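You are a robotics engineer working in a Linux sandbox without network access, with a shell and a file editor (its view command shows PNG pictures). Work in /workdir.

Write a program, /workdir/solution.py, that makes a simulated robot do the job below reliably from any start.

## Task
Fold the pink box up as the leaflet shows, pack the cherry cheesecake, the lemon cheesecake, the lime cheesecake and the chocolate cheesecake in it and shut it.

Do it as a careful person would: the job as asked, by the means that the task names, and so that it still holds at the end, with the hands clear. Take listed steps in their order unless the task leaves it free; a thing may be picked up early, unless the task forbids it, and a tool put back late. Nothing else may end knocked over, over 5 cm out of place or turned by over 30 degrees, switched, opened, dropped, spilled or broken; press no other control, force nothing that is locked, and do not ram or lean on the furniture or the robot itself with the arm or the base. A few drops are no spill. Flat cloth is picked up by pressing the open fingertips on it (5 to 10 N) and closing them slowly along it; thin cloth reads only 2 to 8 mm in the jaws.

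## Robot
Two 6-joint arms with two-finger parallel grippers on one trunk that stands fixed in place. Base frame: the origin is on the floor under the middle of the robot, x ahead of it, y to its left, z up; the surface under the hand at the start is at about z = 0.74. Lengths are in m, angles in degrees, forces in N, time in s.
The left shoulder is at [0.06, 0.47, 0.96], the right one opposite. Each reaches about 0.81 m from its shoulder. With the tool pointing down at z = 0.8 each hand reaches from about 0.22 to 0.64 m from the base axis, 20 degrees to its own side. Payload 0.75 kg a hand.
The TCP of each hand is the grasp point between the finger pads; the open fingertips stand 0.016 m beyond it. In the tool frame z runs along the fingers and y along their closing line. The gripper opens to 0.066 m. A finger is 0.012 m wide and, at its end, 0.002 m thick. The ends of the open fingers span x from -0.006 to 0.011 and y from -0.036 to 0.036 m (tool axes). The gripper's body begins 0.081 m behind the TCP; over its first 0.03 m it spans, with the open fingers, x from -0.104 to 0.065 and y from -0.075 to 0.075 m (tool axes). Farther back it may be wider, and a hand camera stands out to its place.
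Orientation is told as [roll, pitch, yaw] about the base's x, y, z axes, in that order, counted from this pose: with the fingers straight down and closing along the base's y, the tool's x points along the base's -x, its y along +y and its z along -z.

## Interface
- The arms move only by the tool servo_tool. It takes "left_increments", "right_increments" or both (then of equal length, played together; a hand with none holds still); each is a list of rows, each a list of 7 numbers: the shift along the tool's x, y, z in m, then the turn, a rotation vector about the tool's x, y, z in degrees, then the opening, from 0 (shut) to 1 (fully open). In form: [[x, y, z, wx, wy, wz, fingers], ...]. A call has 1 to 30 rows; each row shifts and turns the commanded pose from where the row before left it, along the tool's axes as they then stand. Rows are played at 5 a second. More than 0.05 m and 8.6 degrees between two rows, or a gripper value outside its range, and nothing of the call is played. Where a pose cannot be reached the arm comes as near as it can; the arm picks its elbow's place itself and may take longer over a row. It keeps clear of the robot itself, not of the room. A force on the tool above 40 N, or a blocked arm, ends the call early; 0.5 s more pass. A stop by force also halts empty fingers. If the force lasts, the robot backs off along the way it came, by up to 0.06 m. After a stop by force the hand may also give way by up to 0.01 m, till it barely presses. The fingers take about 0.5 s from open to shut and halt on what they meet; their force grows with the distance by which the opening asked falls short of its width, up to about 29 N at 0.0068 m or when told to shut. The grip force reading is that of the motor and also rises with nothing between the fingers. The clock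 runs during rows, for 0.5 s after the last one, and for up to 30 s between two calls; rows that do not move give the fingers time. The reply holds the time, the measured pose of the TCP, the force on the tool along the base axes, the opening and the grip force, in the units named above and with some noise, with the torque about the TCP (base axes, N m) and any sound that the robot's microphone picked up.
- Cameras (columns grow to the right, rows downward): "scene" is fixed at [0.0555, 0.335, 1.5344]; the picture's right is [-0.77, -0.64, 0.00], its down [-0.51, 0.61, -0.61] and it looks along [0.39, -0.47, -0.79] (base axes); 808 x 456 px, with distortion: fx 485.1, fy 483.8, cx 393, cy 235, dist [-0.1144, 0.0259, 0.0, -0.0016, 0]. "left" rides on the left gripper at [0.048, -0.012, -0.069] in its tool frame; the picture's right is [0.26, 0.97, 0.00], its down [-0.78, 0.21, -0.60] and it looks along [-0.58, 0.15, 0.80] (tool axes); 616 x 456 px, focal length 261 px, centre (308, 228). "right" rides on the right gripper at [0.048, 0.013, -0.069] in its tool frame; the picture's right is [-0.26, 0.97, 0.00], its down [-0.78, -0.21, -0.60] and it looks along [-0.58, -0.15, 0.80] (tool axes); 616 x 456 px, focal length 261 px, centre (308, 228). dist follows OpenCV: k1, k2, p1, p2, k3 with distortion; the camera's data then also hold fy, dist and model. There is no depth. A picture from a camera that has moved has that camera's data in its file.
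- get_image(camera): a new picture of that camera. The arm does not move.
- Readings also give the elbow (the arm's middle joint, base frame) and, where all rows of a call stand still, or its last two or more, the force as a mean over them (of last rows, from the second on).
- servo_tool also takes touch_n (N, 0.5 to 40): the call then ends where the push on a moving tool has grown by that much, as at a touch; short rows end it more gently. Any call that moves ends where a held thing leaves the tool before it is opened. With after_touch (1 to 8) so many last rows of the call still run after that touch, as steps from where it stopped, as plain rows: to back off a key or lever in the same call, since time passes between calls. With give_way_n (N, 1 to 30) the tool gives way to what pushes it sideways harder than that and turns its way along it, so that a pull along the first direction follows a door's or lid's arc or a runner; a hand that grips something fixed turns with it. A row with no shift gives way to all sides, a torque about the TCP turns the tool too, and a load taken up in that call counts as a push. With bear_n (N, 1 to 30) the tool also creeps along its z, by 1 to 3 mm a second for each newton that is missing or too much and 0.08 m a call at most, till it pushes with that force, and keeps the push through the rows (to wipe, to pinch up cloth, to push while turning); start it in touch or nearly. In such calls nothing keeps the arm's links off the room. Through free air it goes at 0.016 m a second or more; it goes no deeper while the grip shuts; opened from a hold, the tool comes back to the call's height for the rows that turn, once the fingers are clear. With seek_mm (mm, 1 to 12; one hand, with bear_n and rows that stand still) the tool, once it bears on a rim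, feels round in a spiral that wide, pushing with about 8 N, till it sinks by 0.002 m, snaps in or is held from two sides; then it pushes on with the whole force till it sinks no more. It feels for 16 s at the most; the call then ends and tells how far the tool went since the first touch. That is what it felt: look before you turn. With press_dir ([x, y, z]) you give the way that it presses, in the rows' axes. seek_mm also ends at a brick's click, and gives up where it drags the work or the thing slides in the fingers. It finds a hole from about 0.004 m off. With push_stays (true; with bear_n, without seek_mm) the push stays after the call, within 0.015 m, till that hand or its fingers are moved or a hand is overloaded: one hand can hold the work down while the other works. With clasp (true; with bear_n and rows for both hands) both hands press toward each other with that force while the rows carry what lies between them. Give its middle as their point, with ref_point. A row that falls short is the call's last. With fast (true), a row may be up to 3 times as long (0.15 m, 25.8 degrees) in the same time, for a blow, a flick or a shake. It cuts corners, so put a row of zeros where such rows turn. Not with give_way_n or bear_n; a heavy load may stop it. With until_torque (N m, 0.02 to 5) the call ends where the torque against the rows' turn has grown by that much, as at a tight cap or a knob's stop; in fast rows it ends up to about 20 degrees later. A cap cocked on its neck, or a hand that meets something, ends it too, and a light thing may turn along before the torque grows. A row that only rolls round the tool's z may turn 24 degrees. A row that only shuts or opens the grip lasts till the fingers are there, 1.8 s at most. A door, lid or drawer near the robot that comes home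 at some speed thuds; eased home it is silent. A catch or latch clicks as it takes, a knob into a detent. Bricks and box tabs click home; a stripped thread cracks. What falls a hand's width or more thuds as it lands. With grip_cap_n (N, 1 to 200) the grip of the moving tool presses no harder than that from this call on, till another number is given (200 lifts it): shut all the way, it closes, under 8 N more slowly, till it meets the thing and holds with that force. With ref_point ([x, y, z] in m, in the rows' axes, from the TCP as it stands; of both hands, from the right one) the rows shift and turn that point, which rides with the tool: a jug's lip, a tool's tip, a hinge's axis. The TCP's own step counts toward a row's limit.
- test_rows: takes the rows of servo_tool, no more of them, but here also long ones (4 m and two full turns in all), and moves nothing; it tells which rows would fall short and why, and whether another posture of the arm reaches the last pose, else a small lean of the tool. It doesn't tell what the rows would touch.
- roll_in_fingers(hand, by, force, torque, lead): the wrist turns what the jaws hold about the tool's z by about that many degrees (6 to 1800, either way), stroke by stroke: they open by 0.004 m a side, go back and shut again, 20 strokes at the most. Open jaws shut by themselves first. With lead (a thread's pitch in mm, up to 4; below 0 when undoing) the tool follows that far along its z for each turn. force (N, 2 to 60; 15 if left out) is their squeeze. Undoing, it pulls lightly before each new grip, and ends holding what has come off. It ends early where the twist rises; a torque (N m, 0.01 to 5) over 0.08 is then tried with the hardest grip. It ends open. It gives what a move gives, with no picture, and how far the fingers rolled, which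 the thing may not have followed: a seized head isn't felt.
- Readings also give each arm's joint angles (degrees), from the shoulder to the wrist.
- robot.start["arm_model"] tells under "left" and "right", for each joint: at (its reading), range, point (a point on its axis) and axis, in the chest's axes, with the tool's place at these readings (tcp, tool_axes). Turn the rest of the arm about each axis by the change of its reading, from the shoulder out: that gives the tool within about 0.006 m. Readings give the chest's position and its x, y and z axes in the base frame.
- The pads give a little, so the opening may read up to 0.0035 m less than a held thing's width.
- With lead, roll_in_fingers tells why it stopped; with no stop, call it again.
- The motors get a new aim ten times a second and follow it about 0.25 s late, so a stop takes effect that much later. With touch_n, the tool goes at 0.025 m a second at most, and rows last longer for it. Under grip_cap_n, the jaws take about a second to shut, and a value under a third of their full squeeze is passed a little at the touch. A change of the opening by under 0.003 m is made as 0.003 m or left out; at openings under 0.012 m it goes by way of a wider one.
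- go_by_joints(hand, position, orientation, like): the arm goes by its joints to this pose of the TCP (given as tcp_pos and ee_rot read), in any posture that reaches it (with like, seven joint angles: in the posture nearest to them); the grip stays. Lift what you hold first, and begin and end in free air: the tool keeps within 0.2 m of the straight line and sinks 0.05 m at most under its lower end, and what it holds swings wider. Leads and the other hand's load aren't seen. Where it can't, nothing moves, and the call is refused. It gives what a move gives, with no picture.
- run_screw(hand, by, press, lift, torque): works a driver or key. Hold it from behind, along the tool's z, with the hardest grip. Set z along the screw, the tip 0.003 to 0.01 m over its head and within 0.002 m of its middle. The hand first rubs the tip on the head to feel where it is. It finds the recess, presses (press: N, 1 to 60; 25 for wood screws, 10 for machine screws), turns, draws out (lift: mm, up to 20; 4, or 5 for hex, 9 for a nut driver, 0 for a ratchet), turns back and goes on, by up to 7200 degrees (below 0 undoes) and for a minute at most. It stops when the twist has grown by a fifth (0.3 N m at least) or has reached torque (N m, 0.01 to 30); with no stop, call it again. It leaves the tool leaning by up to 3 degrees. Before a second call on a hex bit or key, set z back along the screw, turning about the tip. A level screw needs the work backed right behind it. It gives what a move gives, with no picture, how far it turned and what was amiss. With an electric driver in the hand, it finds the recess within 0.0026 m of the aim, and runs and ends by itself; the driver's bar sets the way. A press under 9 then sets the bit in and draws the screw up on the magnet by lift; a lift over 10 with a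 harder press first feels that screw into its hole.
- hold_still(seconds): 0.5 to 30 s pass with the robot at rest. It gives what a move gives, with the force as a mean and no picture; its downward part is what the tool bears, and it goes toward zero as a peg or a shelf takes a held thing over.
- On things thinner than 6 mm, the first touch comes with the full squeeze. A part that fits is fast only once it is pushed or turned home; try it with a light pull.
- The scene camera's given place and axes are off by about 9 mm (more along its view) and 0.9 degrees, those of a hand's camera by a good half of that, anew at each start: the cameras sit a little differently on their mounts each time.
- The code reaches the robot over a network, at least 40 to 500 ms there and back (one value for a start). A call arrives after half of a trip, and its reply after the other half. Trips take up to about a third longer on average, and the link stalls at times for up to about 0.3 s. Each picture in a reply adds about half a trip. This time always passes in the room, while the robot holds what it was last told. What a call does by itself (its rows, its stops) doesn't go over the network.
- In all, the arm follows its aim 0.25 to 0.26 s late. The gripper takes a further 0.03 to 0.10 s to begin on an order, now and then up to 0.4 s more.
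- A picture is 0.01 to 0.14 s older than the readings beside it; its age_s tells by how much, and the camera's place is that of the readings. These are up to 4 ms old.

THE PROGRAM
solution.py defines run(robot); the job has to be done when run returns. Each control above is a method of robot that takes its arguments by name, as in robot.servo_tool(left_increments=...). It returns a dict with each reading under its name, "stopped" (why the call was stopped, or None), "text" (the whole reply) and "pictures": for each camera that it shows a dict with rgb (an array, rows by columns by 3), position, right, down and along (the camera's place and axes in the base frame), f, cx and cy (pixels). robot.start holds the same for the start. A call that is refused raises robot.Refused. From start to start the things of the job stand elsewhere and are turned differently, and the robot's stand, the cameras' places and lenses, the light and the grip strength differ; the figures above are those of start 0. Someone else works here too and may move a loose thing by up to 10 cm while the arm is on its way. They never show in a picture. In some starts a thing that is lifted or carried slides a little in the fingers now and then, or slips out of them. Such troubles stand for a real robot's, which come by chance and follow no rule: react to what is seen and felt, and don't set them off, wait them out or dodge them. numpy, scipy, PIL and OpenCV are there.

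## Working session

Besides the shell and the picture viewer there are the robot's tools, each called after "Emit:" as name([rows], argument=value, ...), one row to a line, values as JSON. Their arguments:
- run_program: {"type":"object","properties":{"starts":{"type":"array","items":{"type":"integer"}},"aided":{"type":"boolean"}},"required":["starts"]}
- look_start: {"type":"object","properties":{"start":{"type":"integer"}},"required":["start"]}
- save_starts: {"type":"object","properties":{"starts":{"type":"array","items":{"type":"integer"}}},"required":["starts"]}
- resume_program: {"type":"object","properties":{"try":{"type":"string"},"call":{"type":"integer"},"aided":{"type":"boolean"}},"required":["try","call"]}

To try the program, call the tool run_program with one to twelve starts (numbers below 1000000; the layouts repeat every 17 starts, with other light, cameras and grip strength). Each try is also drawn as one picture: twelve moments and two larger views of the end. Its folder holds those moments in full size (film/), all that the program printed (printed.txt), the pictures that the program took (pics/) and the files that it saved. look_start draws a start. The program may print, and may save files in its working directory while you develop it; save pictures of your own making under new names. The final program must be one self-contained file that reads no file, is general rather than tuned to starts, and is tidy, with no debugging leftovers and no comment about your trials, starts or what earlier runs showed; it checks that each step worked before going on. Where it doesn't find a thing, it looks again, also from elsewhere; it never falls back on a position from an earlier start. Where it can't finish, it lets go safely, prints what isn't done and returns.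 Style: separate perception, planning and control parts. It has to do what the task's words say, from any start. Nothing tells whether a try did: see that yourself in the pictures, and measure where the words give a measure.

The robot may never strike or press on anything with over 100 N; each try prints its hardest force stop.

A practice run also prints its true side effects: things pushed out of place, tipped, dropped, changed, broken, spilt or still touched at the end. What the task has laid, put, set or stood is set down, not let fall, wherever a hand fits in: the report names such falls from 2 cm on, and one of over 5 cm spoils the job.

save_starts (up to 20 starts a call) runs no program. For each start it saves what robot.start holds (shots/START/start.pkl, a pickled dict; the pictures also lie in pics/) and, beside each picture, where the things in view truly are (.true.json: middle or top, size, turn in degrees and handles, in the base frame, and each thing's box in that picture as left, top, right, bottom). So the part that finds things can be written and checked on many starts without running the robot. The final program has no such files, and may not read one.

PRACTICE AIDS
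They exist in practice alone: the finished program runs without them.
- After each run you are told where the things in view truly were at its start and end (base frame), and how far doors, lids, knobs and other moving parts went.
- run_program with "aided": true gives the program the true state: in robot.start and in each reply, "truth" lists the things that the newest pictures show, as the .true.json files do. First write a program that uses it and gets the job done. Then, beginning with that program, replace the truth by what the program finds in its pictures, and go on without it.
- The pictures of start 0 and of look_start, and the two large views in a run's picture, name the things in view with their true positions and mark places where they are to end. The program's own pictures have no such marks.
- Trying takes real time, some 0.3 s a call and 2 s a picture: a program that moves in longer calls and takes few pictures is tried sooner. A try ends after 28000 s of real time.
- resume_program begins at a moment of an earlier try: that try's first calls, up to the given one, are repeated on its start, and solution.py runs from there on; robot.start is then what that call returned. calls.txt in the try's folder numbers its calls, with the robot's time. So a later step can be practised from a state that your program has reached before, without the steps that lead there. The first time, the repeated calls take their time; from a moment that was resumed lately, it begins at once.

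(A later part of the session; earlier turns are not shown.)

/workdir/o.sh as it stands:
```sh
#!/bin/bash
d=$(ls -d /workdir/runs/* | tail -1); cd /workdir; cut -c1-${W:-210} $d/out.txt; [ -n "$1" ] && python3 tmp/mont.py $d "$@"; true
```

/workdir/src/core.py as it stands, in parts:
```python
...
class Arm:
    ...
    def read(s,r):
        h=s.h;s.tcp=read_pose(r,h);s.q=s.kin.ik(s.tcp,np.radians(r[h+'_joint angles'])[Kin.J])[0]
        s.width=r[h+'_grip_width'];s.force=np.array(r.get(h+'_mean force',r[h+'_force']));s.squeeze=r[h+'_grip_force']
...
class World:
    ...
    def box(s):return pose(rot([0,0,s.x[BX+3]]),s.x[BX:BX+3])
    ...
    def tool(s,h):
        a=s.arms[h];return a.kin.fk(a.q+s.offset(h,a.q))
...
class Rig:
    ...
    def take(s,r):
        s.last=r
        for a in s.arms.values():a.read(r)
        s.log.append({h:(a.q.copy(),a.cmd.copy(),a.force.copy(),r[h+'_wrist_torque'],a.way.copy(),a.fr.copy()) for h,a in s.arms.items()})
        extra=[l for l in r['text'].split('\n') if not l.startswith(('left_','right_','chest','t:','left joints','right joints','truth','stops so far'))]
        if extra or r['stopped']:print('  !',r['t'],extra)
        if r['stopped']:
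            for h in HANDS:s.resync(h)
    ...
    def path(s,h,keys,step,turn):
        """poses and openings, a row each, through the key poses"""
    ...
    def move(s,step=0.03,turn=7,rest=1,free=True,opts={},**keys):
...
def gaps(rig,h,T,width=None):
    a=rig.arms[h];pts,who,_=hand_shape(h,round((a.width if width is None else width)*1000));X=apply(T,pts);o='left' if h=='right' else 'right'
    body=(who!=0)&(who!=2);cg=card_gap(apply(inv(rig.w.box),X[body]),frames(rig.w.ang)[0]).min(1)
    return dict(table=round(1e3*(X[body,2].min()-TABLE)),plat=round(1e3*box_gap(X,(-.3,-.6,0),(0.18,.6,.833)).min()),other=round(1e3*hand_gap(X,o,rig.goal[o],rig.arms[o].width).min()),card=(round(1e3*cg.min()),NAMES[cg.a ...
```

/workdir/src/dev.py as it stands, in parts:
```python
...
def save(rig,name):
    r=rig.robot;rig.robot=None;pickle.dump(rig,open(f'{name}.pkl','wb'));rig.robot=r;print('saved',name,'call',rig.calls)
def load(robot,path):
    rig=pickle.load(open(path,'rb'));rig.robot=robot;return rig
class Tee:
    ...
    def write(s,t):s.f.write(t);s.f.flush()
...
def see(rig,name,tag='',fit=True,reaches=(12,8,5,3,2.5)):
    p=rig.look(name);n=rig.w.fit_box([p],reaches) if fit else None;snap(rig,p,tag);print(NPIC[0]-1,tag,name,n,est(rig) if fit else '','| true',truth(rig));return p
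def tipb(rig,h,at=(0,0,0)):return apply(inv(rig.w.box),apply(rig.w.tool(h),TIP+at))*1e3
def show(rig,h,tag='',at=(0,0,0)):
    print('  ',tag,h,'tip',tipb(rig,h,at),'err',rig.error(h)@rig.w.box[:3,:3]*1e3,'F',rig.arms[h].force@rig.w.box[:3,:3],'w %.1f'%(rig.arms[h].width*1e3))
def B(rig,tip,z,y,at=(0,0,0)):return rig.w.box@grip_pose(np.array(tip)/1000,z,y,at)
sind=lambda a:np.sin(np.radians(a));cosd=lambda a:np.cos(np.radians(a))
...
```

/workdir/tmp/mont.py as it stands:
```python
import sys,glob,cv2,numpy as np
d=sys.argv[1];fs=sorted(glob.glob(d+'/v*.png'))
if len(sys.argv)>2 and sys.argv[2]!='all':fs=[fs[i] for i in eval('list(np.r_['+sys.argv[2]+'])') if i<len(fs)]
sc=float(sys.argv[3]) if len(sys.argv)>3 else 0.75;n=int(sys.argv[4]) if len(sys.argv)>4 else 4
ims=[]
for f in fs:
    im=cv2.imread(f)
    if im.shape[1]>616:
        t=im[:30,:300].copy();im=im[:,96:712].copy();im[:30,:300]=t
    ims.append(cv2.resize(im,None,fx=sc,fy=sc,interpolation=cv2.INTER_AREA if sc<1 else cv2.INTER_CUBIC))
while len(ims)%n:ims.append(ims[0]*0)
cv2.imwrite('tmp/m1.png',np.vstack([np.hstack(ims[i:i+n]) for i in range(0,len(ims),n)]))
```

Emit:
resume_program(try="007_start16", call=17, aided=true)

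```text
start 16: the program ran to its end; ended at 65 s after 26 calls; force stops 0; side effects: cake box is still touched; picture: runs/008_start16/film.png
truly, at the start (base frame, m): pink box middle [0.397, -0.145, 0.741], turned -174.0 degrees; cherry cheesecake middle [0.29, 0.126, 0.762], turned -87.0 degrees; pink box inside top [0.397, -0.146, 0.743], turned -174.0 degrees; lemon cheesecake middle [0.37, 0.13, 0.762], turned -37.0 degrees; lime cheesecake middle [0.45, 0.133, 0.762], turned 13.0 degrees; chocolate cheesecake middle [0.529, 0.137, 0.762], turned 63.0 degrees; cake board middle [0.41, 0.132, 0.745], turned -87.0 degrees; pink box right front ear middle [0.281, -0.051, 0.741], turned to -0.0 degrees (shut 90.0, open 0.0); pink box inner wall middle [0.38, 0.014, 0.741], turned to 0.0 degrees (shut 90.0, open 0.0); pink box right side middle [0.292, -0.156, 0.741], turned to -0.0 degrees (shut 90.0, open 0.0); pink box front wall middle [0.386, -0.041, 0.741], turned to -0.0 degrees (shut 90.0, open 0.0); pink box wall top middle [0.383, -0.014, 0.741], turned to -0.0 degrees (shut 90.0, open 0.0); pink box left front ear middle [0.491, -0.029, 0.741], turned to -0.0 degrees (shut 90.0, open 0.0); cheesecloth middle [0.697, 0.195, 0.761], its own corners [[0.671, 0.182, 0.742], [0.653, 0.29, 0.765], [0.717, 0.218, 0.806], [0.768, 0.074, 0.741]], 23% lying open; pink box right back ear middle [0.303, -0.258, 0.741], turned to 0.0 degrees (shut 90.0, open 0.0); pink box back wall middle [0.408, -0.248, 0.741], turned to -0.0 degrees (shut 90.0, open 0.0)
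truly, at the end (base frame, m): pink box middle [0.399, -0.146, 0.741], turned -173.0 degrees; cherry cheesecake middle [0.29, 0.126, 0.762], turned -87.0 degrees; pink box inside top [0.399, -0.148, 0.743], turned -173.0 degrees; lemon cheesecake middle [0.37, 0.13, 0.762], turned -37.0 degrees; lime cheesecake middle [0.45, 0.133, 0.762], turned 13.0 degrees; chocolate cheesecake middle [0.529, 0.137, 0.762], turned 63.0 degrees; pink box front wall middle [0.387, -0.043, 0.741], turned to 0.0 degrees (shut 90.0, open 0.0); pink box right side middle [0.294, -0.158, 0.742], turned to 1.1 degrees (shut 90.0, open 0.0); pink box wall top middle [0.384, -0.015, 0.742], turned to -0.0 degrees (shut 90.0, open 0.0); pink box right back ear middle [0.306, -0.261, 0.742], turned to 0.0 degrees (shut 90.0, open 0.0); pink box inner wall middle [0.381, 0.012, 0.742], turned to -0.0 degrees (shut 90.0, open 0.0); pink box left front ear middle [0.492, -0.03, 0.742], turned to 0.0 degrees (shut 90.0, open 0.0); pink box left side middle [0.505, -0.134, 0.741], turned to 0.0 degrees (shut 90.0, open 0.0); pink box right front ear middle [0.282, -0.054, 0.742], turned to 0.0 degrees (shut 90.0, open 0.0); pink box back wall middle [0.411, -0.249, 0.741], turned to 0.0 degrees (shut 90.0, open 0.0); pink box right lid wing middle [0.327, -0.361, 0.742], turned to 0.0 degrees (shut 90.0, open 0.0)
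truly, parts that move: pink box right front ear turns from 90 (shut) to 0 (open) degrees: -0 at the start, -0 to -0 on the way, 0 at the end; pink box inner wall turns from 90 (shut) to 0 (open) degrees: 0 at the start, 0 to 0 on the way, -0 at the end; pink box right side turns from 90 (shut) to 0 (open) degrees: -0 at the start, -0 to 1.4 on the way, 1.1 at the end; pink box front wall turns from 90 (shut) to 0 (open) degrees: -0 at the start, -0 to -0 on the way, 0 at the end; pink box wall top turns from 90 (shut) to 0 (open) degrees: -0 at the start, -0 to -0 on the way, -0 at the end; pink box left front ear turns from 90 (shut) to 0 (open) degrees: -0 at the start, -0 to -0 on the way, 0 at the end; pink box right back ear turns from 90 (shut) to 0 (open) degrees: 0 at the start, 0 to 0 on the way, 0 at the end; pink box back wall turns from 90 (shut) to 0 (open) degrees: -0 at the start, -0 to -0 on the way, 0 at the end
```

```bash
cd /workdir; ./o.sh 0,2,3,4,6,7 0.6 3
```

```text
   10 right tip [138.6  38.6  12.1] err [ 0.6 -1.5  2. ] F [3.2 2.7 2.1] w 66.1
   5 right tip [136.2  38.2   7.3] err [-1.8 -1.9  2.3] F [1.1 0.6 1.8] w 66.1
   3 right tip [135.9  39.3   3.7] err [-2.1 -0.8  0.7] F [1.6 1.4 2.1] w 66.1
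   2.3 right tip [135.7  39.    2.8] err [-2.3 -1.1  0.5] F [1.4 1.4 1.9] w 66.1
   135 right tip [135.3  39.2   1.6] err [ 0.3 -0.9 -0.8] F [3.  3.1 1.7] w 66.1
   132 right tip [132.7  40.6   1.6] err [ 0.7  0.5 -0.8] F [3.  2.9 1.3] w 66.1
   130 right tip [130.8  40.6   1.5] err [ 0.8  0.5 -0.9] F [4.2 3.2 2.1] w 66.1
   128 right tip [130.7  40.6   1.5] err [ 2.7  0.4 -1. ] F [8.1 4.5 6.1] w 66.1
   126 right tip [130.5  40.5   1.5] err [ 4.5  0.4 -1.1] F [8.7 3.6 4.7] w 66.1
0  right None  | true box [0.398, -0.146, 0.741] -174.0 tilt 0 {}
   5 right tip [129.8  41.2   3.1] err [ 3.4  1.  -3.2] F [ 2.  -0.1 -3.6] w 66.1
1 5 right None  | true box [0.399, -0.146, 0.741] -174.0 tilt 0 {'sideR': 1.4}
   10 right tip [127.5  41.3   8. ] err [ 1.7  1.4 -2. ] F [ 1.4  0.7 -2.9] w 66.1
2 10 right None  | true box [0.399, -0.146, 0.741] -173.0 tilt 0 {'sideR': 1.1}
   20 right tip [124.9  41.5  15.9] err [ 1.1  1.5 -1.6] F [ 1.4  0.7 -2.9] w 66.1
3 20 right None  | true box [0.399, -0.146, 0.741] -173.0 tilt 0 {'sideR': 1.1}
   40 right tip [116.7  41.8  29.4] err [ 2.3  1.8 -0.4] F [ 1.1  0.8 -2.8] w 66.1
4 40 right None  | true box [0.399, -0.146, 0.741] -173.0 tilt 0 {'sideR': 1.1}
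   60 right tip [104.   41.1  38.5] err [ 1.   1.1 -1. ] F [ 0.8  0.8 -3.2] w 66.1
5 60 right None  | true box [0.399, -0.146, 0.741] -173.0 tilt 0 {'sideR': 1.1}
   90 right tip [82.7 40.4 43.1] err [ 1.2  0.3 -2. ] F [3.8 3.4 0.9] w 66.1
6 90 right None  | true box [0.399, -0.146, 0.741] -173.0 tilt 0 {'sideR': 1.1}
saved b call 39
7  right None  | true box [0.399, -0.146, 0.741] -173.0 tilt 0 {'sideR': 1.1}
8  right None  | true box [0.399, -0.146, 0.741] -173.0 tilt 0 {'sideR': 1.1}
    left tip [ -6.5 -47.9   3.3] err [-5.8  7.3 13.3] F [ 0.5 -0.2 10. ] w 66.1
```

```bash
cd /workdir; cat > solution.py <<'E'
import sys;sys.path.insert(0,'/workdir/src')
from dev import *
def run(robot):
    rig=load(robot,'/workdir/runs/007_start16/a.pkl');w=rig.w
    zl=(0,sind(45),-cosd(45));yl=(-1,0,0);atl=(0.005,0,0)
    al=10;zr=(-sind(al),0,-cosd(al));yr=(1,0,0);at=(0,0.033,0);Y=15
    rig.move(left=B(rig,(0,-60,-25),zl,yl,atl),step=0.004,rest=2,free=False);show(rig,'left','',atl)
    for z in(10,5,3,2.7):
        rig.move(right=B(rig,(138,Y,z),zr,yr,at),step=0.003,rest=2,free=z>4);show(rig,'right',z,at)
    print(gaps(rig,'right',rig.goal['right']))
    for x in(135,132,130,128,126):
        rig.move(right=B(rig,(x,Y,2.7),zr,yr,at),step=0.002,rest=2,free=False);show(rig,'right',x,at)
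    see(rig,'right',fit=False)
    for a in(3,6,10,15,25,40,60,90):
        r=44.5
        rig.move(right=B(rig,(81.5+r*cosd(a),Y,2.7+r*sind(a)),zr,yr,at),step=0.003,rest=2,free=False);show(rig,'right',a,at)
        see(rig,'right',str(a),fit=False)
    save(rig,'b')
    rig.move(right=B(rig,(140,Y,50),zr,yr,at),step=0.01);see(rig,'right',fit=False)
    robot.hold_still(seconds=10);see(rig,'right',fit=False);show(rig,'left','',atl)
E
```

```text
(no output)
```

Emit:
resume_program(try="007_start16", call=17, aided=true)

```text
start 16: the program ran to its end; ended at 72 s after 31 calls; force stops 0; side effects: cake box is still touched; picture: runs/009_start16/film.png
truly, at the start (base frame, m): pink box middle [0.397, -0.145, 0.741], turned -174.0 degrees; cherry cheesecake middle [0.29, 0.126, 0.762], turned -87.0 degrees; pink box inside top [0.397, -0.146, 0.743], turned -174.0 degrees; lemon cheesecake middle [0.37, 0.13, 0.762], turned -37.0 degrees; lime cheesecake middle [0.45, 0.133, 0.762], turned 13.0 degrees; chocolate cheesecake middle [0.529, 0.137, 0.762], turned 63.0 degrees; cake board middle [0.41, 0.132, 0.745], turned -87.0 degrees; pink box right front ear middle [0.281, -0.051, 0.741], turned to -0.0 degrees (shut 90.0, open 0.0); pink box inner wall middle [0.38, 0.014, 0.741], turned to 0.0 degrees (shut 90.0, open 0.0); pink box right side middle [0.292, -0.156, 0.741], turned to -0.0 degrees (shut 90.0, open 0.0); pink box front wall middle [0.386, -0.041, 0.741], turned to -0.0 degrees (shut 90.0, open 0.0); pink box wall top middle [0.383, -0.014, 0.741], turned to -0.0 degrees (shut 90.0, open 0.0); pink box left front ear middle [0.491, -0.029, 0.741], turned to -0.0 degrees (shut 90.0, open 0.0); cheesecloth middle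 [0.697, 0.195, 0.761], its own corners [[0.671, 0.182, 0.742], [0.653, 0.29, 0.765], [0.717, 0.218, 0.806], [0.768, 0.074, 0.741]], 23% lying open; pink box right back ear middle [0.303, -0.258, 0.741], turned to 0.0 degrees (shut 90.0, open 0.0); pink box back wall middle [0.408, -0.248, 0.741], turned to -0.0 degrees (shut 90.0, open 0.0)
truly, at the end (base frame, m): pink box middle [0.398, -0.146, 0.741], turned -174.0 degrees; cherry cheesecake middle [0.29, 0.126, 0.762], turned -87.0 degrees; pink box inside top [0.399, -0.148, 0.743], turned -174.0 degrees; lemon cheesecake middle [0.37, 0.13, 0.762], turned -37.0 degrees; lime cheesecake middle [0.45, 0.133, 0.762], turned 13.0 degrees; chocolate cheesecake middle [0.529, 0.137, 0.762], turned 63.0 degrees; pink box front wall middle [0.387, -0.043, 0.741], turned to 0.0 degrees (shut 90.0, open 0.0); pink box right side middle [0.293, -0.158, 0.742], turned to 0.2 degrees (shut 90.0, open 0.0); pink box wall top middle [0.384, -0.015, 0.742], turned to -0.0 degrees (shut 90.0, open 0.0); pink box inner wall middle [0.381, 0.012, 0.742], turned to -0.0 degrees (shut 90.0, open 0.0); pink box left front ear middle [0.492, -0.031, 0.742], turned to 0.0 degrees (shut 90.0, open 0.0); pink box right back ear middle [0.304, -0.26, 0.742], turned to 0.0 degrees (shut 90.0, open 0.0); pink box left side middle [0.504, -0.135, 0.741], turned to 0.0 degrees (shut 90.0, open 0.0); pink box right front ear middle [0.282, -0.053, 0.742], turned to 0.0 degrees (shut 90.0, open 0.0); pink box back wall middle [0.409, -0.25, 0.741], turned to 0.0 degrees (shut 90.0, open 0.0); pink box left back ear middle [0.515, -0.238, 0.742], turned to 0.0 degrees (shut 90.0, open 0.0)
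truly, parts that move: pink box right front ear turns from 90 (shut) to 0 (open) degrees: -0 at the start, -0 to -0 on the way, 0 at the end; pink box inner wall turns from 90 (shut) to 0 (open) degrees: 0 at the start, 0 to 0 on the way, -0 at the end; pink box right side turns from 90 (shut) to 0 (open) degrees: -0 at the start, -0 to 5.5 on the way, 0.2 at the end; pink box front wall turns from 90 (shut) to 0 (open) degrees: -0 at the start, -0 to -0 on the way, 0 at the end; pink box wall top turns from 90 (shut) to 0 (open) degrees: -0 at the start, -0 to -0 on the way, -0 at the end; pink box left front ear turns from 90 (shut) to 0 (open) degrees: -0 at the start, -0 to -0 on the way, 0 at the end; pink box right back ear turns from 90 (shut) to 0 (open) degrees: 0 at the start, 0 to 0 on the way, 0 at the end; pink box back wall turns from 90 (shut) to 0 (open) degrees: -0 at the start, -0 to -0 on the way, 0 at the end
```

```bash
cd /workdir; ./o.sh 0,3,5,6,8,10 0.6 3
```

```text
    left tip [ -6.  -48.    3.3] err [-6.  11.9 28.5] F [-0.7  1.  16.8] w 66.1
   10 right tip [137.3  14.8  11.6] err [-0.8 -0.4  1.5] F [2.7 3.8 1.4] w 66.1
   5 right tip [135.   11.6   6.9] err [-2.9 -3.4  2.2] F [-0.4  0.2  2.1] w 66.1
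   3 right tip [134.9  11.5   4.1] err [-3.1 -3.5  1.3] F [-0.1  0.   1.9] w 66.1
   2.7 right tip [135.1  11.6   3.9] err [-2.9 -3.4  1.4] F [0.2 0.5 1.8] w 66.1
{'table': 58, 'plat': 24, 'other': 36, 'card': (54, 'bearR')}
   135 right tip [135.5  14.7   2.6] err [ 0.5 -0.5 -0.1] F [2.6 3.5 1.1] w 66.1
   132 right tip [132.3  15.7   1.9] err [ 0.3  0.5 -0.9] F [3.4 3.5 1.1] w 66.1
   130 right tip [130.7  14.9   1.3] err [ 0.7 -0.3 -1.4] F [3.4 3.4 1.9] w 66.1
   128 right tip [130.6  14.9   1.4] err [ 2.5 -0.3 -1.4] F [4.7 3.3 0.7] w 66.1
   126 right tip [130.5  14.9   1.4] err [ 4.5 -0.4 -1.5] F [6.7 3.8 3.5] w 66.1
0  right None  | true box [0.398, -0.146, 0.741] -174.0 tilt 0 {}
   3 right tip [130.2  15.1   2.1] err [ 4.2 -0.  -3.3] F [ 4.4  0.  -3.2] w 66.1
1 3 right None  | true box [0.398, -0.146, 0.741] -174.0 tilt 0 {'sideR': 0.9}
   6 right tip [130.   15.    2.5] err [ 4.2 -0.3 -5.2] F [ 3.9 -0.8 -4.3] w 66.1
2 6 right None  | true box [0.398, -0.146, 0.741] -174.0 tilt 0 {'sideR': 1.4}
   10 right tip [130.   15.3   6.1] err [ 4.6  0.1 -4.7] F [ 3.6 -0.7 -5. ] w 66.1
3 10 right None  | true box [0.398, -0.146, 0.741] -174.0 tilt 0 {'sideR': 5.5}
   15 right tip [126.1  15.9  12.1] err [ 1.6  0.9 -2.3] F [ 1.9  0.3 -3.4] w 66.1
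4 15 right None  | true box [0.398, -0.146, 0.741] -174.0 tilt 0 {}
   25 right tip [123.   15.2  20.3] err [ 1.1  0.1 -1.3] F [ 1.   1.1 -3. ] w 66.1
5 25 right None  | true box [0.398, -0.146, 0.741] -174.0 tilt 0 {}
   40 right tip [117.7  15.4  29.9] err [ 2.1  0.4 -1.6] F [ 1.   0.5 -2.9] w 66.1
6 40 right None  | true box [0.398, -0.146, 0.741] -174.0 tilt 0 {}
   60 right tip [105.2  13.8  40.5] err [ 1.4 -1.3 -0.9] F [ 1.   0.8 -2.8] w 66.1
7 60 right None  | true box [0.398, -0.146, 0.741] -174.0 tilt 0 {}
   90 right tip [83.4 13.7 46.5] err [ 1.8 -1.3 -0.8] F [3.3 3.4 0.6] w 66.1
8 90 right None  | true box [0.398, -0.146, 0.741] -174.0 tilt 0 {}
saved b call 44
9  right None  | true box [0.398, -0.146, 0.741] -174.0 tilt 0 {}
10  right None  | true box [0.398, -0.146, 0.741] -174.0 tilt 0 {}
    left tip [ -7.2 -48.3   3.4] err [-7.2 11.5 28.6] F [ 0.4  0.1 17.9] w 66.1
```

```bash
cd /workdir; python3 - <<'E'
s=open('solution.py').read()
s=s.replace("for x in(135,132,130,128,126):","for x in(135,132,130,126,122):").replace("r=44.5","r=40").replace("(3,6,10,15,25,40,60,90)","(4,8,12,16,20,25,32,40,50,60,75,90)")
s=s.replace("Y,2.7+r*sind(a))","Y,2+r*sind(a))")
open('solution.py','w').write(s)
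E
```

```text
(no output)
```

Emit:
resume_program(try="007_start16", call=17, aided=true)

```text
start 16: the program ran to its end; ended at 77 s after 39 calls; force stops 0; side effects: cake box is still touched; picture: runs/010_start16/film.png
truly, at the start (base frame, m): pink box middle [0.397, -0.145, 0.741], turned -174.0 degrees; cherry cheesecake middle [0.29, 0.126, 0.762], turned -87.0 degrees; pink box inside top [0.397, -0.146, 0.743], turned -174.0 degrees; lemon cheesecake middle [0.37, 0.13, 0.762], turned -37.0 degrees; lime cheesecake middle [0.45, 0.133, 0.762], turned 13.0 degrees; chocolate cheesecake middle [0.529, 0.137, 0.762], turned 63.0 degrees; cake board middle [0.41, 0.132, 0.745], turned -87.0 degrees; pink box right front ear middle [0.281, -0.051, 0.741], turned to -0.0 degrees (shut 90.0, open 0.0); pink box inner wall middle [0.38, 0.014, 0.741], turned to 0.0 degrees (shut 90.0, open 0.0); pink box right side middle [0.292, -0.156, 0.741], turned to -0.0 degrees (shut 90.0, open 0.0); pink box front wall middle [0.386, -0.041, 0.741], turned to -0.0 degrees (shut 90.0, open 0.0); pink box wall top middle [0.383, -0.014, 0.741], turned to -0.0 degrees (shut 90.0, open 0.0); pink box left front ear middle [0.491, -0.029, 0.741], turned to -0.0 degrees (shut 90.0, open 0.0); cheesecloth middle [0.697, 0.195, 0.761], its own corners [[0.671, 0.182, 0.742], [0.653, 0.29, 0.765], [0.717, 0.218, 0.806], [0.768, 0.074, 0.741]], 23% lying open; pink box right back ear middle [0.303, -0.258, 0.741], turned to 0.0 degrees (shut 90.0, open 0.0); pink box back wall middle [0.408, -0.248, 0.741], turned to -0.0 degrees (shut 90.0, open 0.0)
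truly, at the end (base frame, m): pink box middle [0.401, -0.146, 0.741], turned -173.0 degrees; cherry cheesecake middle [0.29, 0.126, 0.762], turned -87.0 degrees; pink box inside top [0.401, -0.147, 0.743], turned -173.0 degrees; lemon cheesecake middle [0.37, 0.13, 0.762], turned -37.0 degrees; lime cheesecake middle [0.45, 0.133, 0.762], turned 13.0 degrees; chocolate cheesecake middle [0.529, 0.137, 0.762], turned 63.0 degrees; pink box front wall middle [0.388, -0.043, 0.741], turned to 0.0 degrees (shut 90.0, open 0.0); pink box right side middle [0.296, -0.159, 0.741], turned to 0.0 degrees (shut 90.0, open 0.0); pink box wall top middle [0.385, -0.015, 0.742], turned to -0.0 degrees (shut 90.0, open 0.0); pink box inner wall middle [0.381, 0.012, 0.742], turned to -0.0 degrees (shut 90.0, open 0.0); pink box left front ear middle [0.493, -0.028, 0.742], turned to 0.0 degrees (shut 90.0, open 0.0); pink box right front ear middle [0.283, -0.055, 0.742], turned to 0.0 degrees (shut 90.0, open 0.0); pink box right back ear middle [0.309, -0.262, 0.742], turned to 0.0 degrees (shut 90.0, open 0.0); pink box left side middle [0.507, -0.132, 0.742], turned to 0.0 degrees (shut 90.0, open 0.0); pink box back wall middle [0.414, -0.249, 0.741], turned to 0.0 degrees (shut 90.0, open 0.0); pink box left back ear middle [0.52, -0.235, 0.742], turned to 0.0 degrees (shut 90.0, open 0.0)
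truly, parts that move: pink box right front ear turns from 90 (shut) to 0 (open) degrees: -0 at the start, -0 to -0 on the way, 0 at the end; pink box inner wall turns from 90 (shut) to 0 (open) degrees: 0 at the start, 0 to 0 on the way, -0 at the end; pink box right side turns from 90 (shut) to 0 (open) degrees: -0 at the start, -0 to 9.8 on the way, 0 at the end; pink box front wall turns from 90 (shut) to 0 (open) degrees: -0 at the start, -0 to -0 on the way, 0 at the end; pink box wall top turns from 90 (shut) to 0 (open) degrees: -0 at the start, -0 to -0 on the way, -0 at the end; pink box left front ear turns from 90 (shut) to 0 (open) degrees: -0 at the start, -0 to -0 on the way, 0 at the end; pink box right back ear turns from 90 (shut) to 0 (open) degrees: 0 at the start, 0 to 0 on the way, 0 at the end; pink box back wall turns from 90 (shut) to 0 (open) degrees: -0 at the start, -0 to -0 on the way, 0 at the end
```

```bash
cd /workdir; ./o.sh 0,4,8,10,12,14 0.6 3 | cut -c1-130
```

```text
    left tip [ -5.5 -47.8   3.3] err [-5.6 12.  28.5] F [-1.2  2.  15.7] w 66.1
   10 right tip [137.2  14.1  11.3] err [-0.8 -1.1  1.2] F [2.5 3.6 1.2] w 66.1
   5 right tip [134.9  11.5   6.9] err [-3.  -3.5  2.2] F [-0.5  0.1  2.1] w 66.1
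   3 right tip [134.8  11.4   4.2] err [-3.2 -3.6  1.4] F [-0.1 -0.   1.9] w 66.1
   2.7 right tip [135.   11.4   4. ] err [-3.  -3.6  1.5] F [0.1 0.2 1.8] w 66.1
{'table': 58, 'plat': 24, 'other': 36, 'card': (54, 'bearR')}
   135 right tip [135.6  14.3   2.6] err [ 0.6 -0.8 -0.1] F [2.5 2.7 1.3] w 66.1
   132 right tip [132.9  15.9   2.3] err [ 0.9  0.8 -0.5] F [3.3 3.2 1.3] w 66.1
   130 right tip [130.6  15.    1.6] err [ 0.6 -0.2 -1.1] F [3.3 3.3 1.4] w 66.1
   126 right tip [130.3  14.9   1.6] err [ 4.3 -0.2 -1.2] F [5.8 3.5 0.7] w 66.1
   122 right tip [130.   15.    1.7] err [ 7.9 -0.4 -1.4] F [11.   4.4  5.2] w 66.1
0  right None  | true box [0.398, -0.146, 0.741] -174.0 tilt 0 {}
   4 right tip [128.2  16.4   1.9] err [ 6.7  1.2 -3.4] F [ 7.   0.2 -2.2] w 66.1
1 4 right None  | true box [0.4, -0.146, 0.741] -173.0 tilt 0 {}
   8 right tip [127.8  16.6   2.5] err [ 6.6  1.4 -5.7] F [ 6.3 -0.  -3.9] w 66.1
2 8 right None  | true box [0.4, -0.146, 0.741] -173.0 tilt 0 {'sideR': 1.2}
   12 right tip [127.6  16.7   4.6] err [ 6.8  1.4 -6.4] F [ 5.7  0.9 -4.7] w 66.1
3 12 right None  | true box [0.401, -0.146, 0.741] -173.0 tilt 0 {'sideR': 3.8}
   16 right tip [127.3  16.7   7.5] err [ 7.3  1.5 -6.2] F [ 6.   0.6 -4.7] w 66.1
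4 16 right None  | true box [0.401, -0.146, 0.741] -173.0 tilt 0 {'sideR': 7.0}
   20 right tip [126.6  17.    9.3] err [ 7.4  1.7 -7.1] F [ 6.   1.2 -5.6] w 66.1
5 20 right None  | true box [0.401, -0.146, 0.741] -173.0 tilt 0 {'sideR': 9.8}
   25 right tip [119.7  16.1  17.1] err [ 1.9  1.1 -2.2] F [ 1.5  0.8 -3. ] w 66.1
6 25 right None  | true box [0.401, -0.146, 0.741] -173.0 tilt 0 {}
   32 right tip [117.3  15.9  21.7] err [ 1.9  0.8 -1.7] F [ 0.6  0.9 -2.9] w 66.1
7 32 right None  | true box [0.401, -0.146, 0.741] -173.0 tilt 0 {}
   40 right tip [114.2  16.3  26.3] err [ 2.   1.2 -1.7] F [ 1.   0.7 -3.1] w 66.1
8 40 right None  | true box [0.401, -0.146, 0.741] -173.0 tilt 0 {}
   50 right tip [108.5  15.2  31.3] err [ 1.2  0.2 -1.6] F [ 1.2  0.7 -3.2] w 66.1
9 50 right None  | true box [0.401, -0.146, 0.741] -173.0 tilt 0 {}
   60 right tip [103.3  15.9  34.9] err [ 1.8  0.8 -2. ] F [ 0.7  1.1 -3.1] w 66.1
10 60 right None  | true box [0.401, -0.146, 0.741] -173.0 tilt 0 {}
   75 right tip [92.2 15.6 40.4] err [ 0.4  0.4 -0.3] F [3.3 3.1 0.9] w 66.1
11 75 right None  | true box [0.401, -0.146, 0.741] -173.0 tilt 0 {}
   90 right tip [83.6 15.2 41.5] err [ 2.1  0.  -0.6] F [3.5 3.6 0.9] w 66.1
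12 90 right None  | true box [0.401, -0.146, 0.741] -173.0 tilt 0 {}
saved b call 52
13  right None  | true box [0.401, -0.146, 0.741] -173.0 tilt 0 {}
14  right None  | true box [0.401, -0.146, 0.741] -173.0 tilt 0 {}
    left tip [ -6.5 -48.2   3.4] err [-6.5 11.6 28.6] F [ 0.1  0.7 16.9] w 66.1
```

```bash
cd /workdir; cat > solution.py <<'E'
import sys;sys.path.insert(0,'/workdir/src')
from dev import *
def run(robot):
    rig=load(robot,'/workdir/runs/007_start16/a.pkl');w=rig.w
    zl=(0,sind(45),-cosd(45));yl=(-1,0,0);atl=(0.005,0,0)
    rig.move(left=[B(rig,(0,-55,30),zl,yl,atl),B(rig,(0,-150,60),zl,yl,atl)])
    Y=15
    def P(a,z,wd=0.052,x=78):return B(rig,(x,Y,z),(sind(a),0,-cosd(a)),(cosd(a),0,sind(a)),(0,-wd/2,0))
    at=(0,-0.026,0);g=0.058/OPEN
    rig.move(right=(P(-2,15,x=79),g));see(rig,'right');show(rig,'right','',at)
    for z in(8,5,3,1):
        rig.move(right=P(-2,z,x=79),step=0.003,rest=2,free=z>4);show(rig,'right',z,at)
    see(rig,'right',fit=False);see(rig,'left',fit=False)
    rig.move(right=(P(-2,1,x=79),0),step=1,rest=8,free=False,opts=dict(grip_cap_n=8));show(rig,'right','shut',at);print(rig.arms['right'].squeeze)
    see(rig,'right',fit=False)
    for a in(2,6,10,15,20,30,40,50):
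        rig.move(right=P(a,1,x=79),turn=2,rest=2,free=False);show(rig,'right',a,at);print('     sq',rig.arms['right'].squeeze,rig.last['right_wrist_torque'])
        see(rig,'left',str(a),fit=False)
    save(rig,'b')
    rig.move(right=(P(50,4,x=79),1),rest=3,free=False);see(rig,'left',fit=False)
    rig.move(right=P(30,80,x=79),free=False);see(rig,'left',fit=False)
    robot.hold_still(seconds=10);see(rig,'left',fit=False)
E
```

```text
(no output)
```

Emit:
resume_program(try="007_start16", call=17, aided=true)

```text
start 16: the program ran to its end; ended at 75 s after 33 calls; force stops 0; side effects: none; picture: runs/011_start16/film.png
truly, at the start (base frame, m): pink box middle [0.397, -0.145, 0.741], turned -174.0 degrees; cherry cheesecake middle [0.29, 0.126, 0.762], turned -87.0 degrees; pink box inside top [0.397, -0.146, 0.743], turned -174.0 degrees; lemon cheesecake middle [0.37, 0.13, 0.762], turned -37.0 degrees; lime cheesecake middle [0.45, 0.133, 0.762], turned 13.0 degrees; chocolate cheesecake middle [0.529, 0.137, 0.762], turned 63.0 degrees; cake board middle [0.41, 0.132, 0.745], turned -87.0 degrees; pink box right front ear middle [0.281, -0.051, 0.741], turned to -0.0 degrees (shut 90.0, open 0.0); pink box inner wall middle [0.38, 0.014, 0.741], turned to 0.0 degrees (shut 90.0, open 0.0); pink box right side middle [0.292, -0.156, 0.741], turned to -0.0 degrees (shut 90.0, open 0.0); pink box front wall middle [0.386, -0.041, 0.741], turned to -0.0 degrees (shut 90.0, open 0.0); pink box wall top middle [0.383, -0.014, 0.741], turned to -0.0 degrees (shut 90.0, open 0.0); pink box left front ear middle [0.491, -0.029, 0.741], turned to -0.0 degrees (shut 90.0, open 0.0); cheesecloth middle [0.697, 0.195, 0.761], its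 own corners [[0.671, 0.182, 0.742], [0.653, 0.29, 0.765], [0.717, 0.218, 0.806], [0.768, 0.074, 0.741]], 23% lying open; pink box right back ear middle [0.303, -0.258, 0.741], turned to 0.0 degrees (shut 90.0, open 0.0); pink box back wall middle [0.408, -0.248, 0.741], turned to -0.0 degrees (shut 90.0, open 0.0)
truly, at the end (base frame, m): pink box middle [0.396, -0.146, 0.741], turned -173.0 degrees; cherry cheesecake middle [0.29, 0.126, 0.762], turned -87.0 degrees; pink box inside top [0.396, -0.148, 0.743], turned -173.0 degrees; lemon cheesecake middle [0.37, 0.13, 0.762], turned -37.0 degrees; lime cheesecake middle [0.45, 0.133, 0.762], turned 13.0 degrees; chocolate cheesecake middle [0.529, 0.137, 0.762], turned 63.0 degrees; pink box inner wall middle [0.376, 0.012, 0.742], turned to -0.0 degrees (shut 90.0, open 0.0); pink box wall top middle [0.38, -0.015, 0.742], turned to -0.0 degrees (shut 90.0, open 0.0); pink box front wall middle [0.383, -0.043, 0.742], turned to 0.5 degrees (shut 90.0, open 0.0); pink box right side middle [0.29, -0.159, 0.742], turned to 0.4 degrees (shut 90.0, open 0.0); pink box left front ear middle [0.488, -0.029, 0.742], turned to 0.3 degrees (shut 90.0, open 0.0); pink box right back ear middle [0.303, -0.261, 0.742], turned to 0.2 degrees (shut 90.0, open 0.0); pink box right front ear middle [0.278, -0.055, 0.742], turned to 0.4 degrees (shut 90.0, open 0.0); cake board middle [0.41, 0.132, 0.745], turned -87.0 degrees; pink box back wall middle [0.408, -0.249, 0.742], turned to 0.0 degrees (shut 90.0, open 0.0); pink box left side middle [0.501, -0.133, 0.742], turned to 0.0 degrees (shut 90.0, open 0.0)
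truly, parts that move: pink box right front ear turns from 90 (shut) to 0 (open) degrees: -0 at the start, -0 to 0.4 on the way, 0.4 at the end; pink box inner wall turns from 90 (shut) to 0 (open) degrees: 0 at the start, 0 to 0 on the way, -0 at the end; pink box right side turns from 90 (shut) to 0 (open) degrees: -0 at the start, -0 to 1.3 on the way, 0.4 at the end; pink box front wall turns from 90 (shut) to 0 (open) degrees: -0 at the start, -0 to 0.5 on the way, 0.5 at the end; pink box wall top turns from 90 (shut) to 0 (open) degrees: -0 at the start, -0 to -0 on the way, -0 at the end; pink box left front ear turns from 90 (shut) to 0 (open) degrees: -0 at the start, -0 to 0.3 on the way, 0.3 at the end; pink box right back ear turns from 90 (shut) to 0 (open) degrees: 0 at the start, 0 to 0.2 on the way, 0.2 at the end; pink box back wall turns from 90 (shut) to 0 (open) degrees: -0 at the start, -0 to -0 on the way, 0 at the end
```

```bash
cd /workdir; ./o.sh 1,3,6,9,11,13 0.6 3 | cut -c1-130
```

```text
0  right (79, 104) est [0.4003, -0.146] 185.5 {} | true box [0.398, -0.146, 0.741] -174.0 tilt 0 {}
    right tip [78.1 12.8 14.9] err [-0.9 -2.  -0. ] F [2.1 3.2 1.5] w 57.7
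   8 right tip [76.5 12.1  9.2] err [-2.5 -2.9  1.1] F [-0.3 -0.5  2.1] w 57.7
   5 right tip [75.9 11.8  6.3] err [-3.2 -3.2  1.2] F [-0.8 -0.6  1.4] w 57.7
   3 right tip [76.4 12.2  5.7] err [-2.6 -2.9  2.6] F [-1.2 -1.3  1.7] w 57.7
   1 right tip [75.9 12.4  3.7] err [-3.1 -2.6  2.5] F [-0.8 -1.4  2.1] w 57.7
1  right None  | true box [0.398, -0.146, 0.741] -174.0 tilt 0 {}
2  left None  | true box [0.398, -0.146, 0.741] -174.0 tilt 0 {}
   shut right tip [75.7 12.5  3.6] err [-3.3 -2.6  2.4] F [2.8 1.8 9.1] w 56.7
7.3
3  right None  | true box [0.398, -0.146, 0.741] -174.0 tilt 0 {}
   2 right tip [78.5 14.9  3.7] err [-0.5 -0.   2.7] F [2.3 2.5 3.4] w 44.1
     sq 0.3 [0.11, -0.12, 0.04]
4 2 left None  | true box [0.393, -0.148, 0.741] -173.0 tilt 0 {'sideR': 1.3}
   6 right tip [79.7 15.9  1.6] err [0.7 1.  0.7] F [3.  2.6 2. ] w 0.0
     sq 0.0 [0.12, -0.04, -0.03]
5 6 left None  | true box [0.387, -0.148, 0.741] -172.0 tilt 0 {}
   10 right tip [80.7 15.8  1.2] err [1.7 0.8 0.2] F [3.8 3.4 1.4] w 0.0
     sq 0.1 [0.07, -0.12, 0.03]
6 10 left None  | true box [0.387, -0.148, 0.741] -172.0 tilt 0 {}
   15 right tip [81.1 15.7  1.5] err [2.1 0.7 0.6] F [3.7 3.3 1.1] w 0.0
     sq 0.0 [0.04, -0.11, 0.03]
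7 15 left None  | true box [0.387, -0.148, 0.741] -172.0 tilt 0 {}
   20 right tip [80.4 15.8  2.7] err [1.4 0.9 1.7] F [4.2 3.6 1.3] w 0.0
     sq 0.1 [0.07, -0.07, 0.03]
8 20 left None  | true box [0.387, -0.148, 0.741] -172.0 tilt 0 {}
   30 right tip [79.7 15.6  2. ] err [0.7 0.7 1.1] F [4.9 3.3 1.6] w 0.0
     sq 0.0 [0.05, -0.1, 0.0]
9 30 left None  | true box [0.387, -0.148, 0.741] -172.0 tilt 0 {}
   40 right tip [79.4 14.8  1.1] err [ 0.4 -0.1  0. ] F [5.3 3.2 2. ] w 0.0
     sq 0.1 [0.03, -0.1, -0.01]
10 40 left None  | true box [0.387, -0.148, 0.741] -172.0 tilt 0 {}
   50 right tip [79.5 15.3  0.8] err [ 0.5  0.3 -0.2] F [5.7 3.6 2. ] w 0.0
     sq 0.0 [0.02, -0.13, -0.01]
11 50 left None  | true box [0.387, -0.148, 0.741] -172.0 tilt 0 {}
saved b call 44
12  left None  | true box [0.395, -0.145, 0.741] -173.0 tilt 0 {}
13  left None  | true box [0.396, -0.146, 0.741] -173.0 tilt 0 {}
14  left None  | true box [0.396, -0.146, 0.741] -173.0 tilt 0 {}
```

View /workdir/tmp/m1.png

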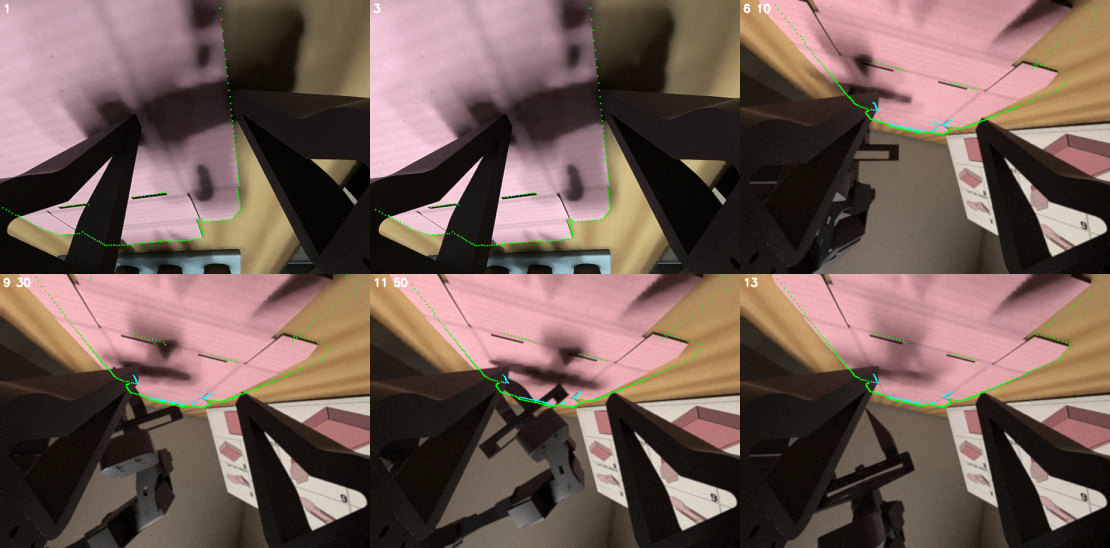

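```bash
cd /workdir; cat > solution.py <<'E'
import sys;sys.path.insert(0,'/workdir/src')
from dev import *
def run(robot):
    rig=load(robot,'/workdir/runs/007_start16/a.pkl');w=rig.w
    zl=(0,sind(45),-cosd(45));yl=(-1,0,0);atl=(0.005,0,0)
    rig.move(left=[B(rig,(0,-55,30),zl,yl,atl),B(rig,(100,-170,60),(0,sind(30),-cosd(30)),yl,atl)])
    Y=15
    def P(a,z,wd=0.052,x=78):return B(rig,(x,Y,z),(sind(a),0,-cosd(a)),(cosd(a),0,sind(a)),(0,-wd/2,0))
    at=(0,-0.026,0);g=0.056/OPEN
    rig.move(right=(P(-1,15,x=82),g));see(rig,'right');show(rig,'right','',at)
    for z in(8,5):
        rig.move(right=P(-1,z,x=82),step=0.003,rest=2,free=z>4);show(rig,'right',z,at)
    def raw(rows,tag,**o):
        rig.take(robot.servo_tool(right_increments=rows,**o));show(rig,'right',tag,at);T=inv(w.box)@w.tool('right')
        print('     sq',rig.arms['right'].squeeze,rig.last['right_wrist_torque'],'tilt %.1f'%np.degrees(np.arctan2(T[0,2],-T[2,2])),'B',tipb(rig,'right',(0,0.026,0)))
    raw([[0]*6+[g]]*8,'bear',bear_n=15,push_stays=True)
    raw([[0]*6+[g]]*3,'still')
    see(rig,'right',fit=False)
    raw([[0]*6+[0]]*10,'shut',bear_n=15,grip_cap_n=8)
    see(rig,'right',fit=False)
    for n in(2,2,2,3,5,5,5):
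        T=w.tool('right');ax=T[:3,:3].T@w.box[:3,:3]@[0,-1,0];dn=T[:3,:3].T@[0,0,-1]
        raw([[0,0,0,*(2*ax),0]]*n+[[0]*7]*2,'turn',bear_n=15,ref_point=[0.0025,-0.026,0.016],press_dir=list(dn))
        see(rig,'right',fit=False)
    raw([[0]*6+[1]]*4,'open');see(rig,'right',fit=False)
    raw([[0,0,-0.02,0,0,0,1]]*4,'up');see(rig,'right',fit=False)
    robot.hold_still(seconds=10);see(rig,'right',fit=False)
E
```

```text
(no output)
```

Emit:
resume_program(try="007_start16", call=17, aided=true)

```text
start 16: the program ran to its end; ended at 73 s after 30 calls; force stops 1, the hardest at 50 N; side effects: cake box is still touched; picture: runs/012_start16/film.png
truly, at the start (base frame, m): pink box middle [0.397, -0.145, 0.741], turned -174.0 degrees; cherry cheesecake middle [0.29, 0.126, 0.762], turned -87.0 degrees; pink box inside top [0.397, -0.146, 0.743], turned -174.0 degrees; lemon cheesecake middle [0.37, 0.13, 0.762], turned -37.0 degrees; lime cheesecake middle [0.45, 0.133, 0.762], turned 13.0 degrees; chocolate cheesecake middle [0.529, 0.137, 0.762], turned 63.0 degrees; cake board middle [0.41, 0.132, 0.745], turned -87.0 degrees; pink box right front ear middle [0.281, -0.051, 0.741], turned to -0.0 degrees (shut 90.0, open 0.0); pink box inner wall middle [0.38, 0.014, 0.741], turned to 0.0 degrees (shut 90.0, open 0.0); pink box right side middle [0.292, -0.156, 0.741], turned to -0.0 degrees (shut 90.0, open 0.0); pink box front wall middle [0.386, -0.041, 0.741], turned to -0.0 degrees (shut 90.0, open 0.0); pink box wall top middle [0.383, -0.014, 0.741], turned to -0.0 degrees (shut 90.0, open 0.0); pink box left front ear middle [0.491, -0.029, 0.741], turned to -0.0 degrees (shut 90.0, open 0.0); cheesecloth middle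 [0.697, 0.195, 0.761], its own corners [[0.671, 0.182, 0.742], [0.653, 0.29, 0.765], [0.717, 0.218, 0.806], [0.768, 0.074, 0.741]], 23% lying open; pink box right back ear middle [0.303, -0.258, 0.741], turned to 0.0 degrees (shut 90.0, open 0.0); pink box back wall middle [0.408, -0.248, 0.741], turned to -0.0 degrees (shut 90.0, open 0.0)
truly, at the end (base frame, m): pink box middle [0.452, -0.129, 0.802], turned -173.0 degrees; cherry cheesecake middle [0.29, 0.126, 0.762], turned -87.0 degrees; pink box inside top [0.452, -0.131, 0.803], turned -173.0 degrees; lemon cheesecake middle [0.37, 0.13, 0.762], turned -37.0 degrees; lime cheesecake middle [0.45, 0.133, 0.762], turned 13.0 degrees; chocolate cheesecake middle [0.529, 0.137, 0.762], turned 63.0 degrees; pink box right side middle [0.349, -0.142, 0.782], turned to 1.3 degrees (shut 90.0, open 0.0); pink box right front ear middle [0.336, -0.038, 0.785], turned to 0.5 degrees (shut 90.0, open 0.0); pink box right back ear middle [0.362, -0.244, 0.78], turned to 0.7 degrees (shut 90.0, open 0.0); pink box back wall middle [0.465, -0.232, 0.798], turned to -2.0 degrees (shut 90.0, open 0.0); pink box front wall middle [0.44, -0.026, 0.804], turned to 0.4 degrees (shut 90.0, open 0.0); pink box inner wall middle [0.433, 0.029, 0.806], turned to -0.0 degrees (shut 90.0, open 0.0); pink box wall top middle [0.436, 0.001, 0.805], turned to -0.1 degrees (shut 90.0, open 0.0); cake board middle [0.41, 0.132, 0.745], turned -87.0 degrees; pink box left side middle [0.556, -0.117, 0.822], turned to 0.2 degrees (shut 90.0, open 0.0); pink box right lid wing middle [0.385, -0.344, 0.773], turned to 0.5 degrees (shut 90.0, open 0.0)
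truly, parts that move: pink box right front ear turns from 90 (shut) to 0 (open) degrees: -0 at the start, -0 to 0.5 on the way, 0.5 at the end; pink box inner wall turns from 90 (shut) to 0 (open) degrees: 0 at the start, 0 to 0 on the way, -0 at the end; pink box right side turns from 90 (shut) to 0 (open) degrees: -0 at the start, -0 to 7.7 on the way, 1.3 at the end; pink box front wall turns from 90 (shut) to 0 (open) degrees: -0 at the start, -0 to 0.8 on the way, 0.4 at the end; pink box wall top turns from 90 (shut) to 0 (open) degrees: -0 at the start, -0.1 to -0 on the way, -0.1 at the end; pink box left front ear turns from 90 (shut) to 0 (open) degrees: -0 at the start, -0 to -0 on the way, 0 at the end; pink box right back ear turns from 90 (shut) to 0 (open) degrees: 0 at the start, 0 to 0.7 on the way, 0.7 at the end; pink box back wall turns from 90 (shut) to 0 (open) degrees: -0 at the start, -2.1 to 0.5 on the way, -2 at the end
```

```bash
cd /workdir; W=260 ./o.sh 1,2,4,6,9,11 0.6 3
```

```text
0  right (88, 110) est [0.4006, -0.1458] 185.6 {} | true box [0.398, -0.146, 0.741] -174.0 tilt 0 {}
    right tip [81.3 11.7 14.9] err [-1.1 -3.3  0. ] F [3.4 3.8 1.1] w 55.6
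   8 right tip [80.3 13.   9.1] err [-1.7 -1.9  1. ] F [-1.  -1.   1.8] w 55.6
   5 right tip [80.6 13.4  5.8] err [-1.4 -1.6  0.7] F [-0.9 -1.1  1.8] w 55.6
   bear right tip [78.8 12.1  3.2] err [-3.2 -3.  -2.1] F [ 3.8  3.3 17.1] w 55.6
     sq 0.1 [0.04, -0.51, -0.05] tilt -1.7 B [130.8  11.8   1.7]
   still right tip [79.1 12.2  3.3] err [-2.9 -2.8 -2. ] F [1.5 0.5 8.5] w 56.0
     sq 0.4 [0.14, -0.27, 0.0] tilt -1.6 B [131.1  12.2   1.8]
1  right None  | true box [0.4, -0.145, 0.741] -174.0 tilt 0 {}
   shut right tip [78.4 12.5  3.5] err [-3.6 -2.4 -1.8] F [ 0.6  1.5 11. ] w 50.8
     sq 8.4 [-0.02, -0.35, -0.02] tilt -1.6 B [130.4  12.7   2. ]
2  right None  | true box [0.398, -0.145, 0.741] -174.0 tilt 0 {}
   turn right tip [78.1 12.3  3.6] err [-4.  -2.6 -0.2] F [ 4.4  6.1 18.1] w 50.8
     sq 7.3 [-0.07, -0.54, 0.06] tilt 1.8 B [130.   12.5   5.2]
3  right None  | true box [0.398, -0.145, 0.741] -174.0 tilt 0 {'sideR': 3.8}
   turn right tip [77.7 12.1  3.5] err [-4.4 -2.9  1.5] F [ 3.6  6.  17.5] w 50.8
     sq 7.7 [-0.06, -0.64, 0.05] tilt 5.7 B [129.5  12.1   8.7]
4  right None  | true box [0.398, -0.145, 0.741] -174.0 tilt 0 {'sideR': 7.7}
   turn right tip [74.5 11.6  2.7] err [-7.9 -3.4  2.5] F [-1.4  3.2 14. ] w 36.0
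     sq 1.2 [-0.02, -0.28, 0.04] tilt 9.6 B [125.8  11.7  11.4]
5  right None  | true box [0.394, -0.145, 0.741] -174.0 tilt 0 {}
   turn right tip [74.  10.6 -2.8] err [-9.  -4.5 -0.3] F [-1.9  3.1 13.2] w 0.3
     sq 0.5 [-0.09, 0.01, 0.07] tilt 15.7 B [124.   10.5  11.3]
6  right None  | true box [0.379, -0.145, 0.741] -173.0 tilt 0 {}
   turn right tip [75.1 10.3 -6.3] err [-9.5 -4.8  0.4] F [-0.6  3.9 15. ] w 0.0
     sq 0.1 [-0.07, -0.09, 0.06] tilt 25.5 B [122.   10.1  16.1]
7  right None  | true box [0.378, -0.145, 0.741] -173.0 tilt 0 {}
   turn right tip [ 76.8  10.4 -10. ] err [-10.2  -4.8   0.8] F [ 0.4  5.1 15.2] w 0.0
     sq 0.1 [-0.08, -0.02, 0.01] tilt 36.1 B [118.8  10.   20.6]
8  right None  | true box [0.378, -0.145, 0.741] -173.0 tilt 0 {}
   turn right tip [ 79.3   9.7 -13.8] err [-11.   -5.6   0.6] F [ 3.9  6.8 16.2] w 0.0
     sq 0.0 [-0.13, 0.03, 0.03] tilt 46.9 B [114.8   9.2  24.2]
9  right None  | true box [0.378, -0.145, 0.741] -173.0 tilt 0 {}
  ! 59.8 ['stopped in row 1 (right hand): the force on the tool passed its limit at 50 N (the readings are from after the stop); the commanded pose is now the measured one']
   open right tip [83.9  1.1  5.1] err [0. 0. 0.] F [ 7.8  7.7 25.8] w 52.2
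     sq 0.0 [-0.19, -0.15, -0.02] tilt 48.4 B [118.5   0.7  44. ]
10  right None  | true box [0.39, -0.138, 0.746] -174.0 tilt 2 {'sideR': 0.9, 'bearR': 0.7, 'front': 0.7}
   up right tip [27.2  2.  56.1] err [-56.6   1.4  50.9] F [8.2 4.6 0.1] w 66.1
     sq 0.0 [0.13, -0.04, -0.1] tilt 48.2 B [61.9  2.7 94.9]
11  right None  | true box [0.451, -0.13, 0.8] -173.0 tilt 10 {'sideR': 1.3, 'bearR': 0.7, 'back': -2.1}
12  right None  | true box [0.452, -0.129, 0.802] -173.0 tilt 11 {'sideR': 1.3, 'bearR': 0.7, 'back': -2.0}
```

```bash
cd /workdir; ./o.sh 1,2,4,5,9,11 0.8 3 >/dev/null; ls runs/012_start16/film
```

```text
00_24s.png
01_30s.png
02_30s.png
03_36s.png
04_43s.png
05_49s.png
06_49s.png
07_56s.png
08_62s.png
09_73s.png
10_73s.png
11_73s.png
```

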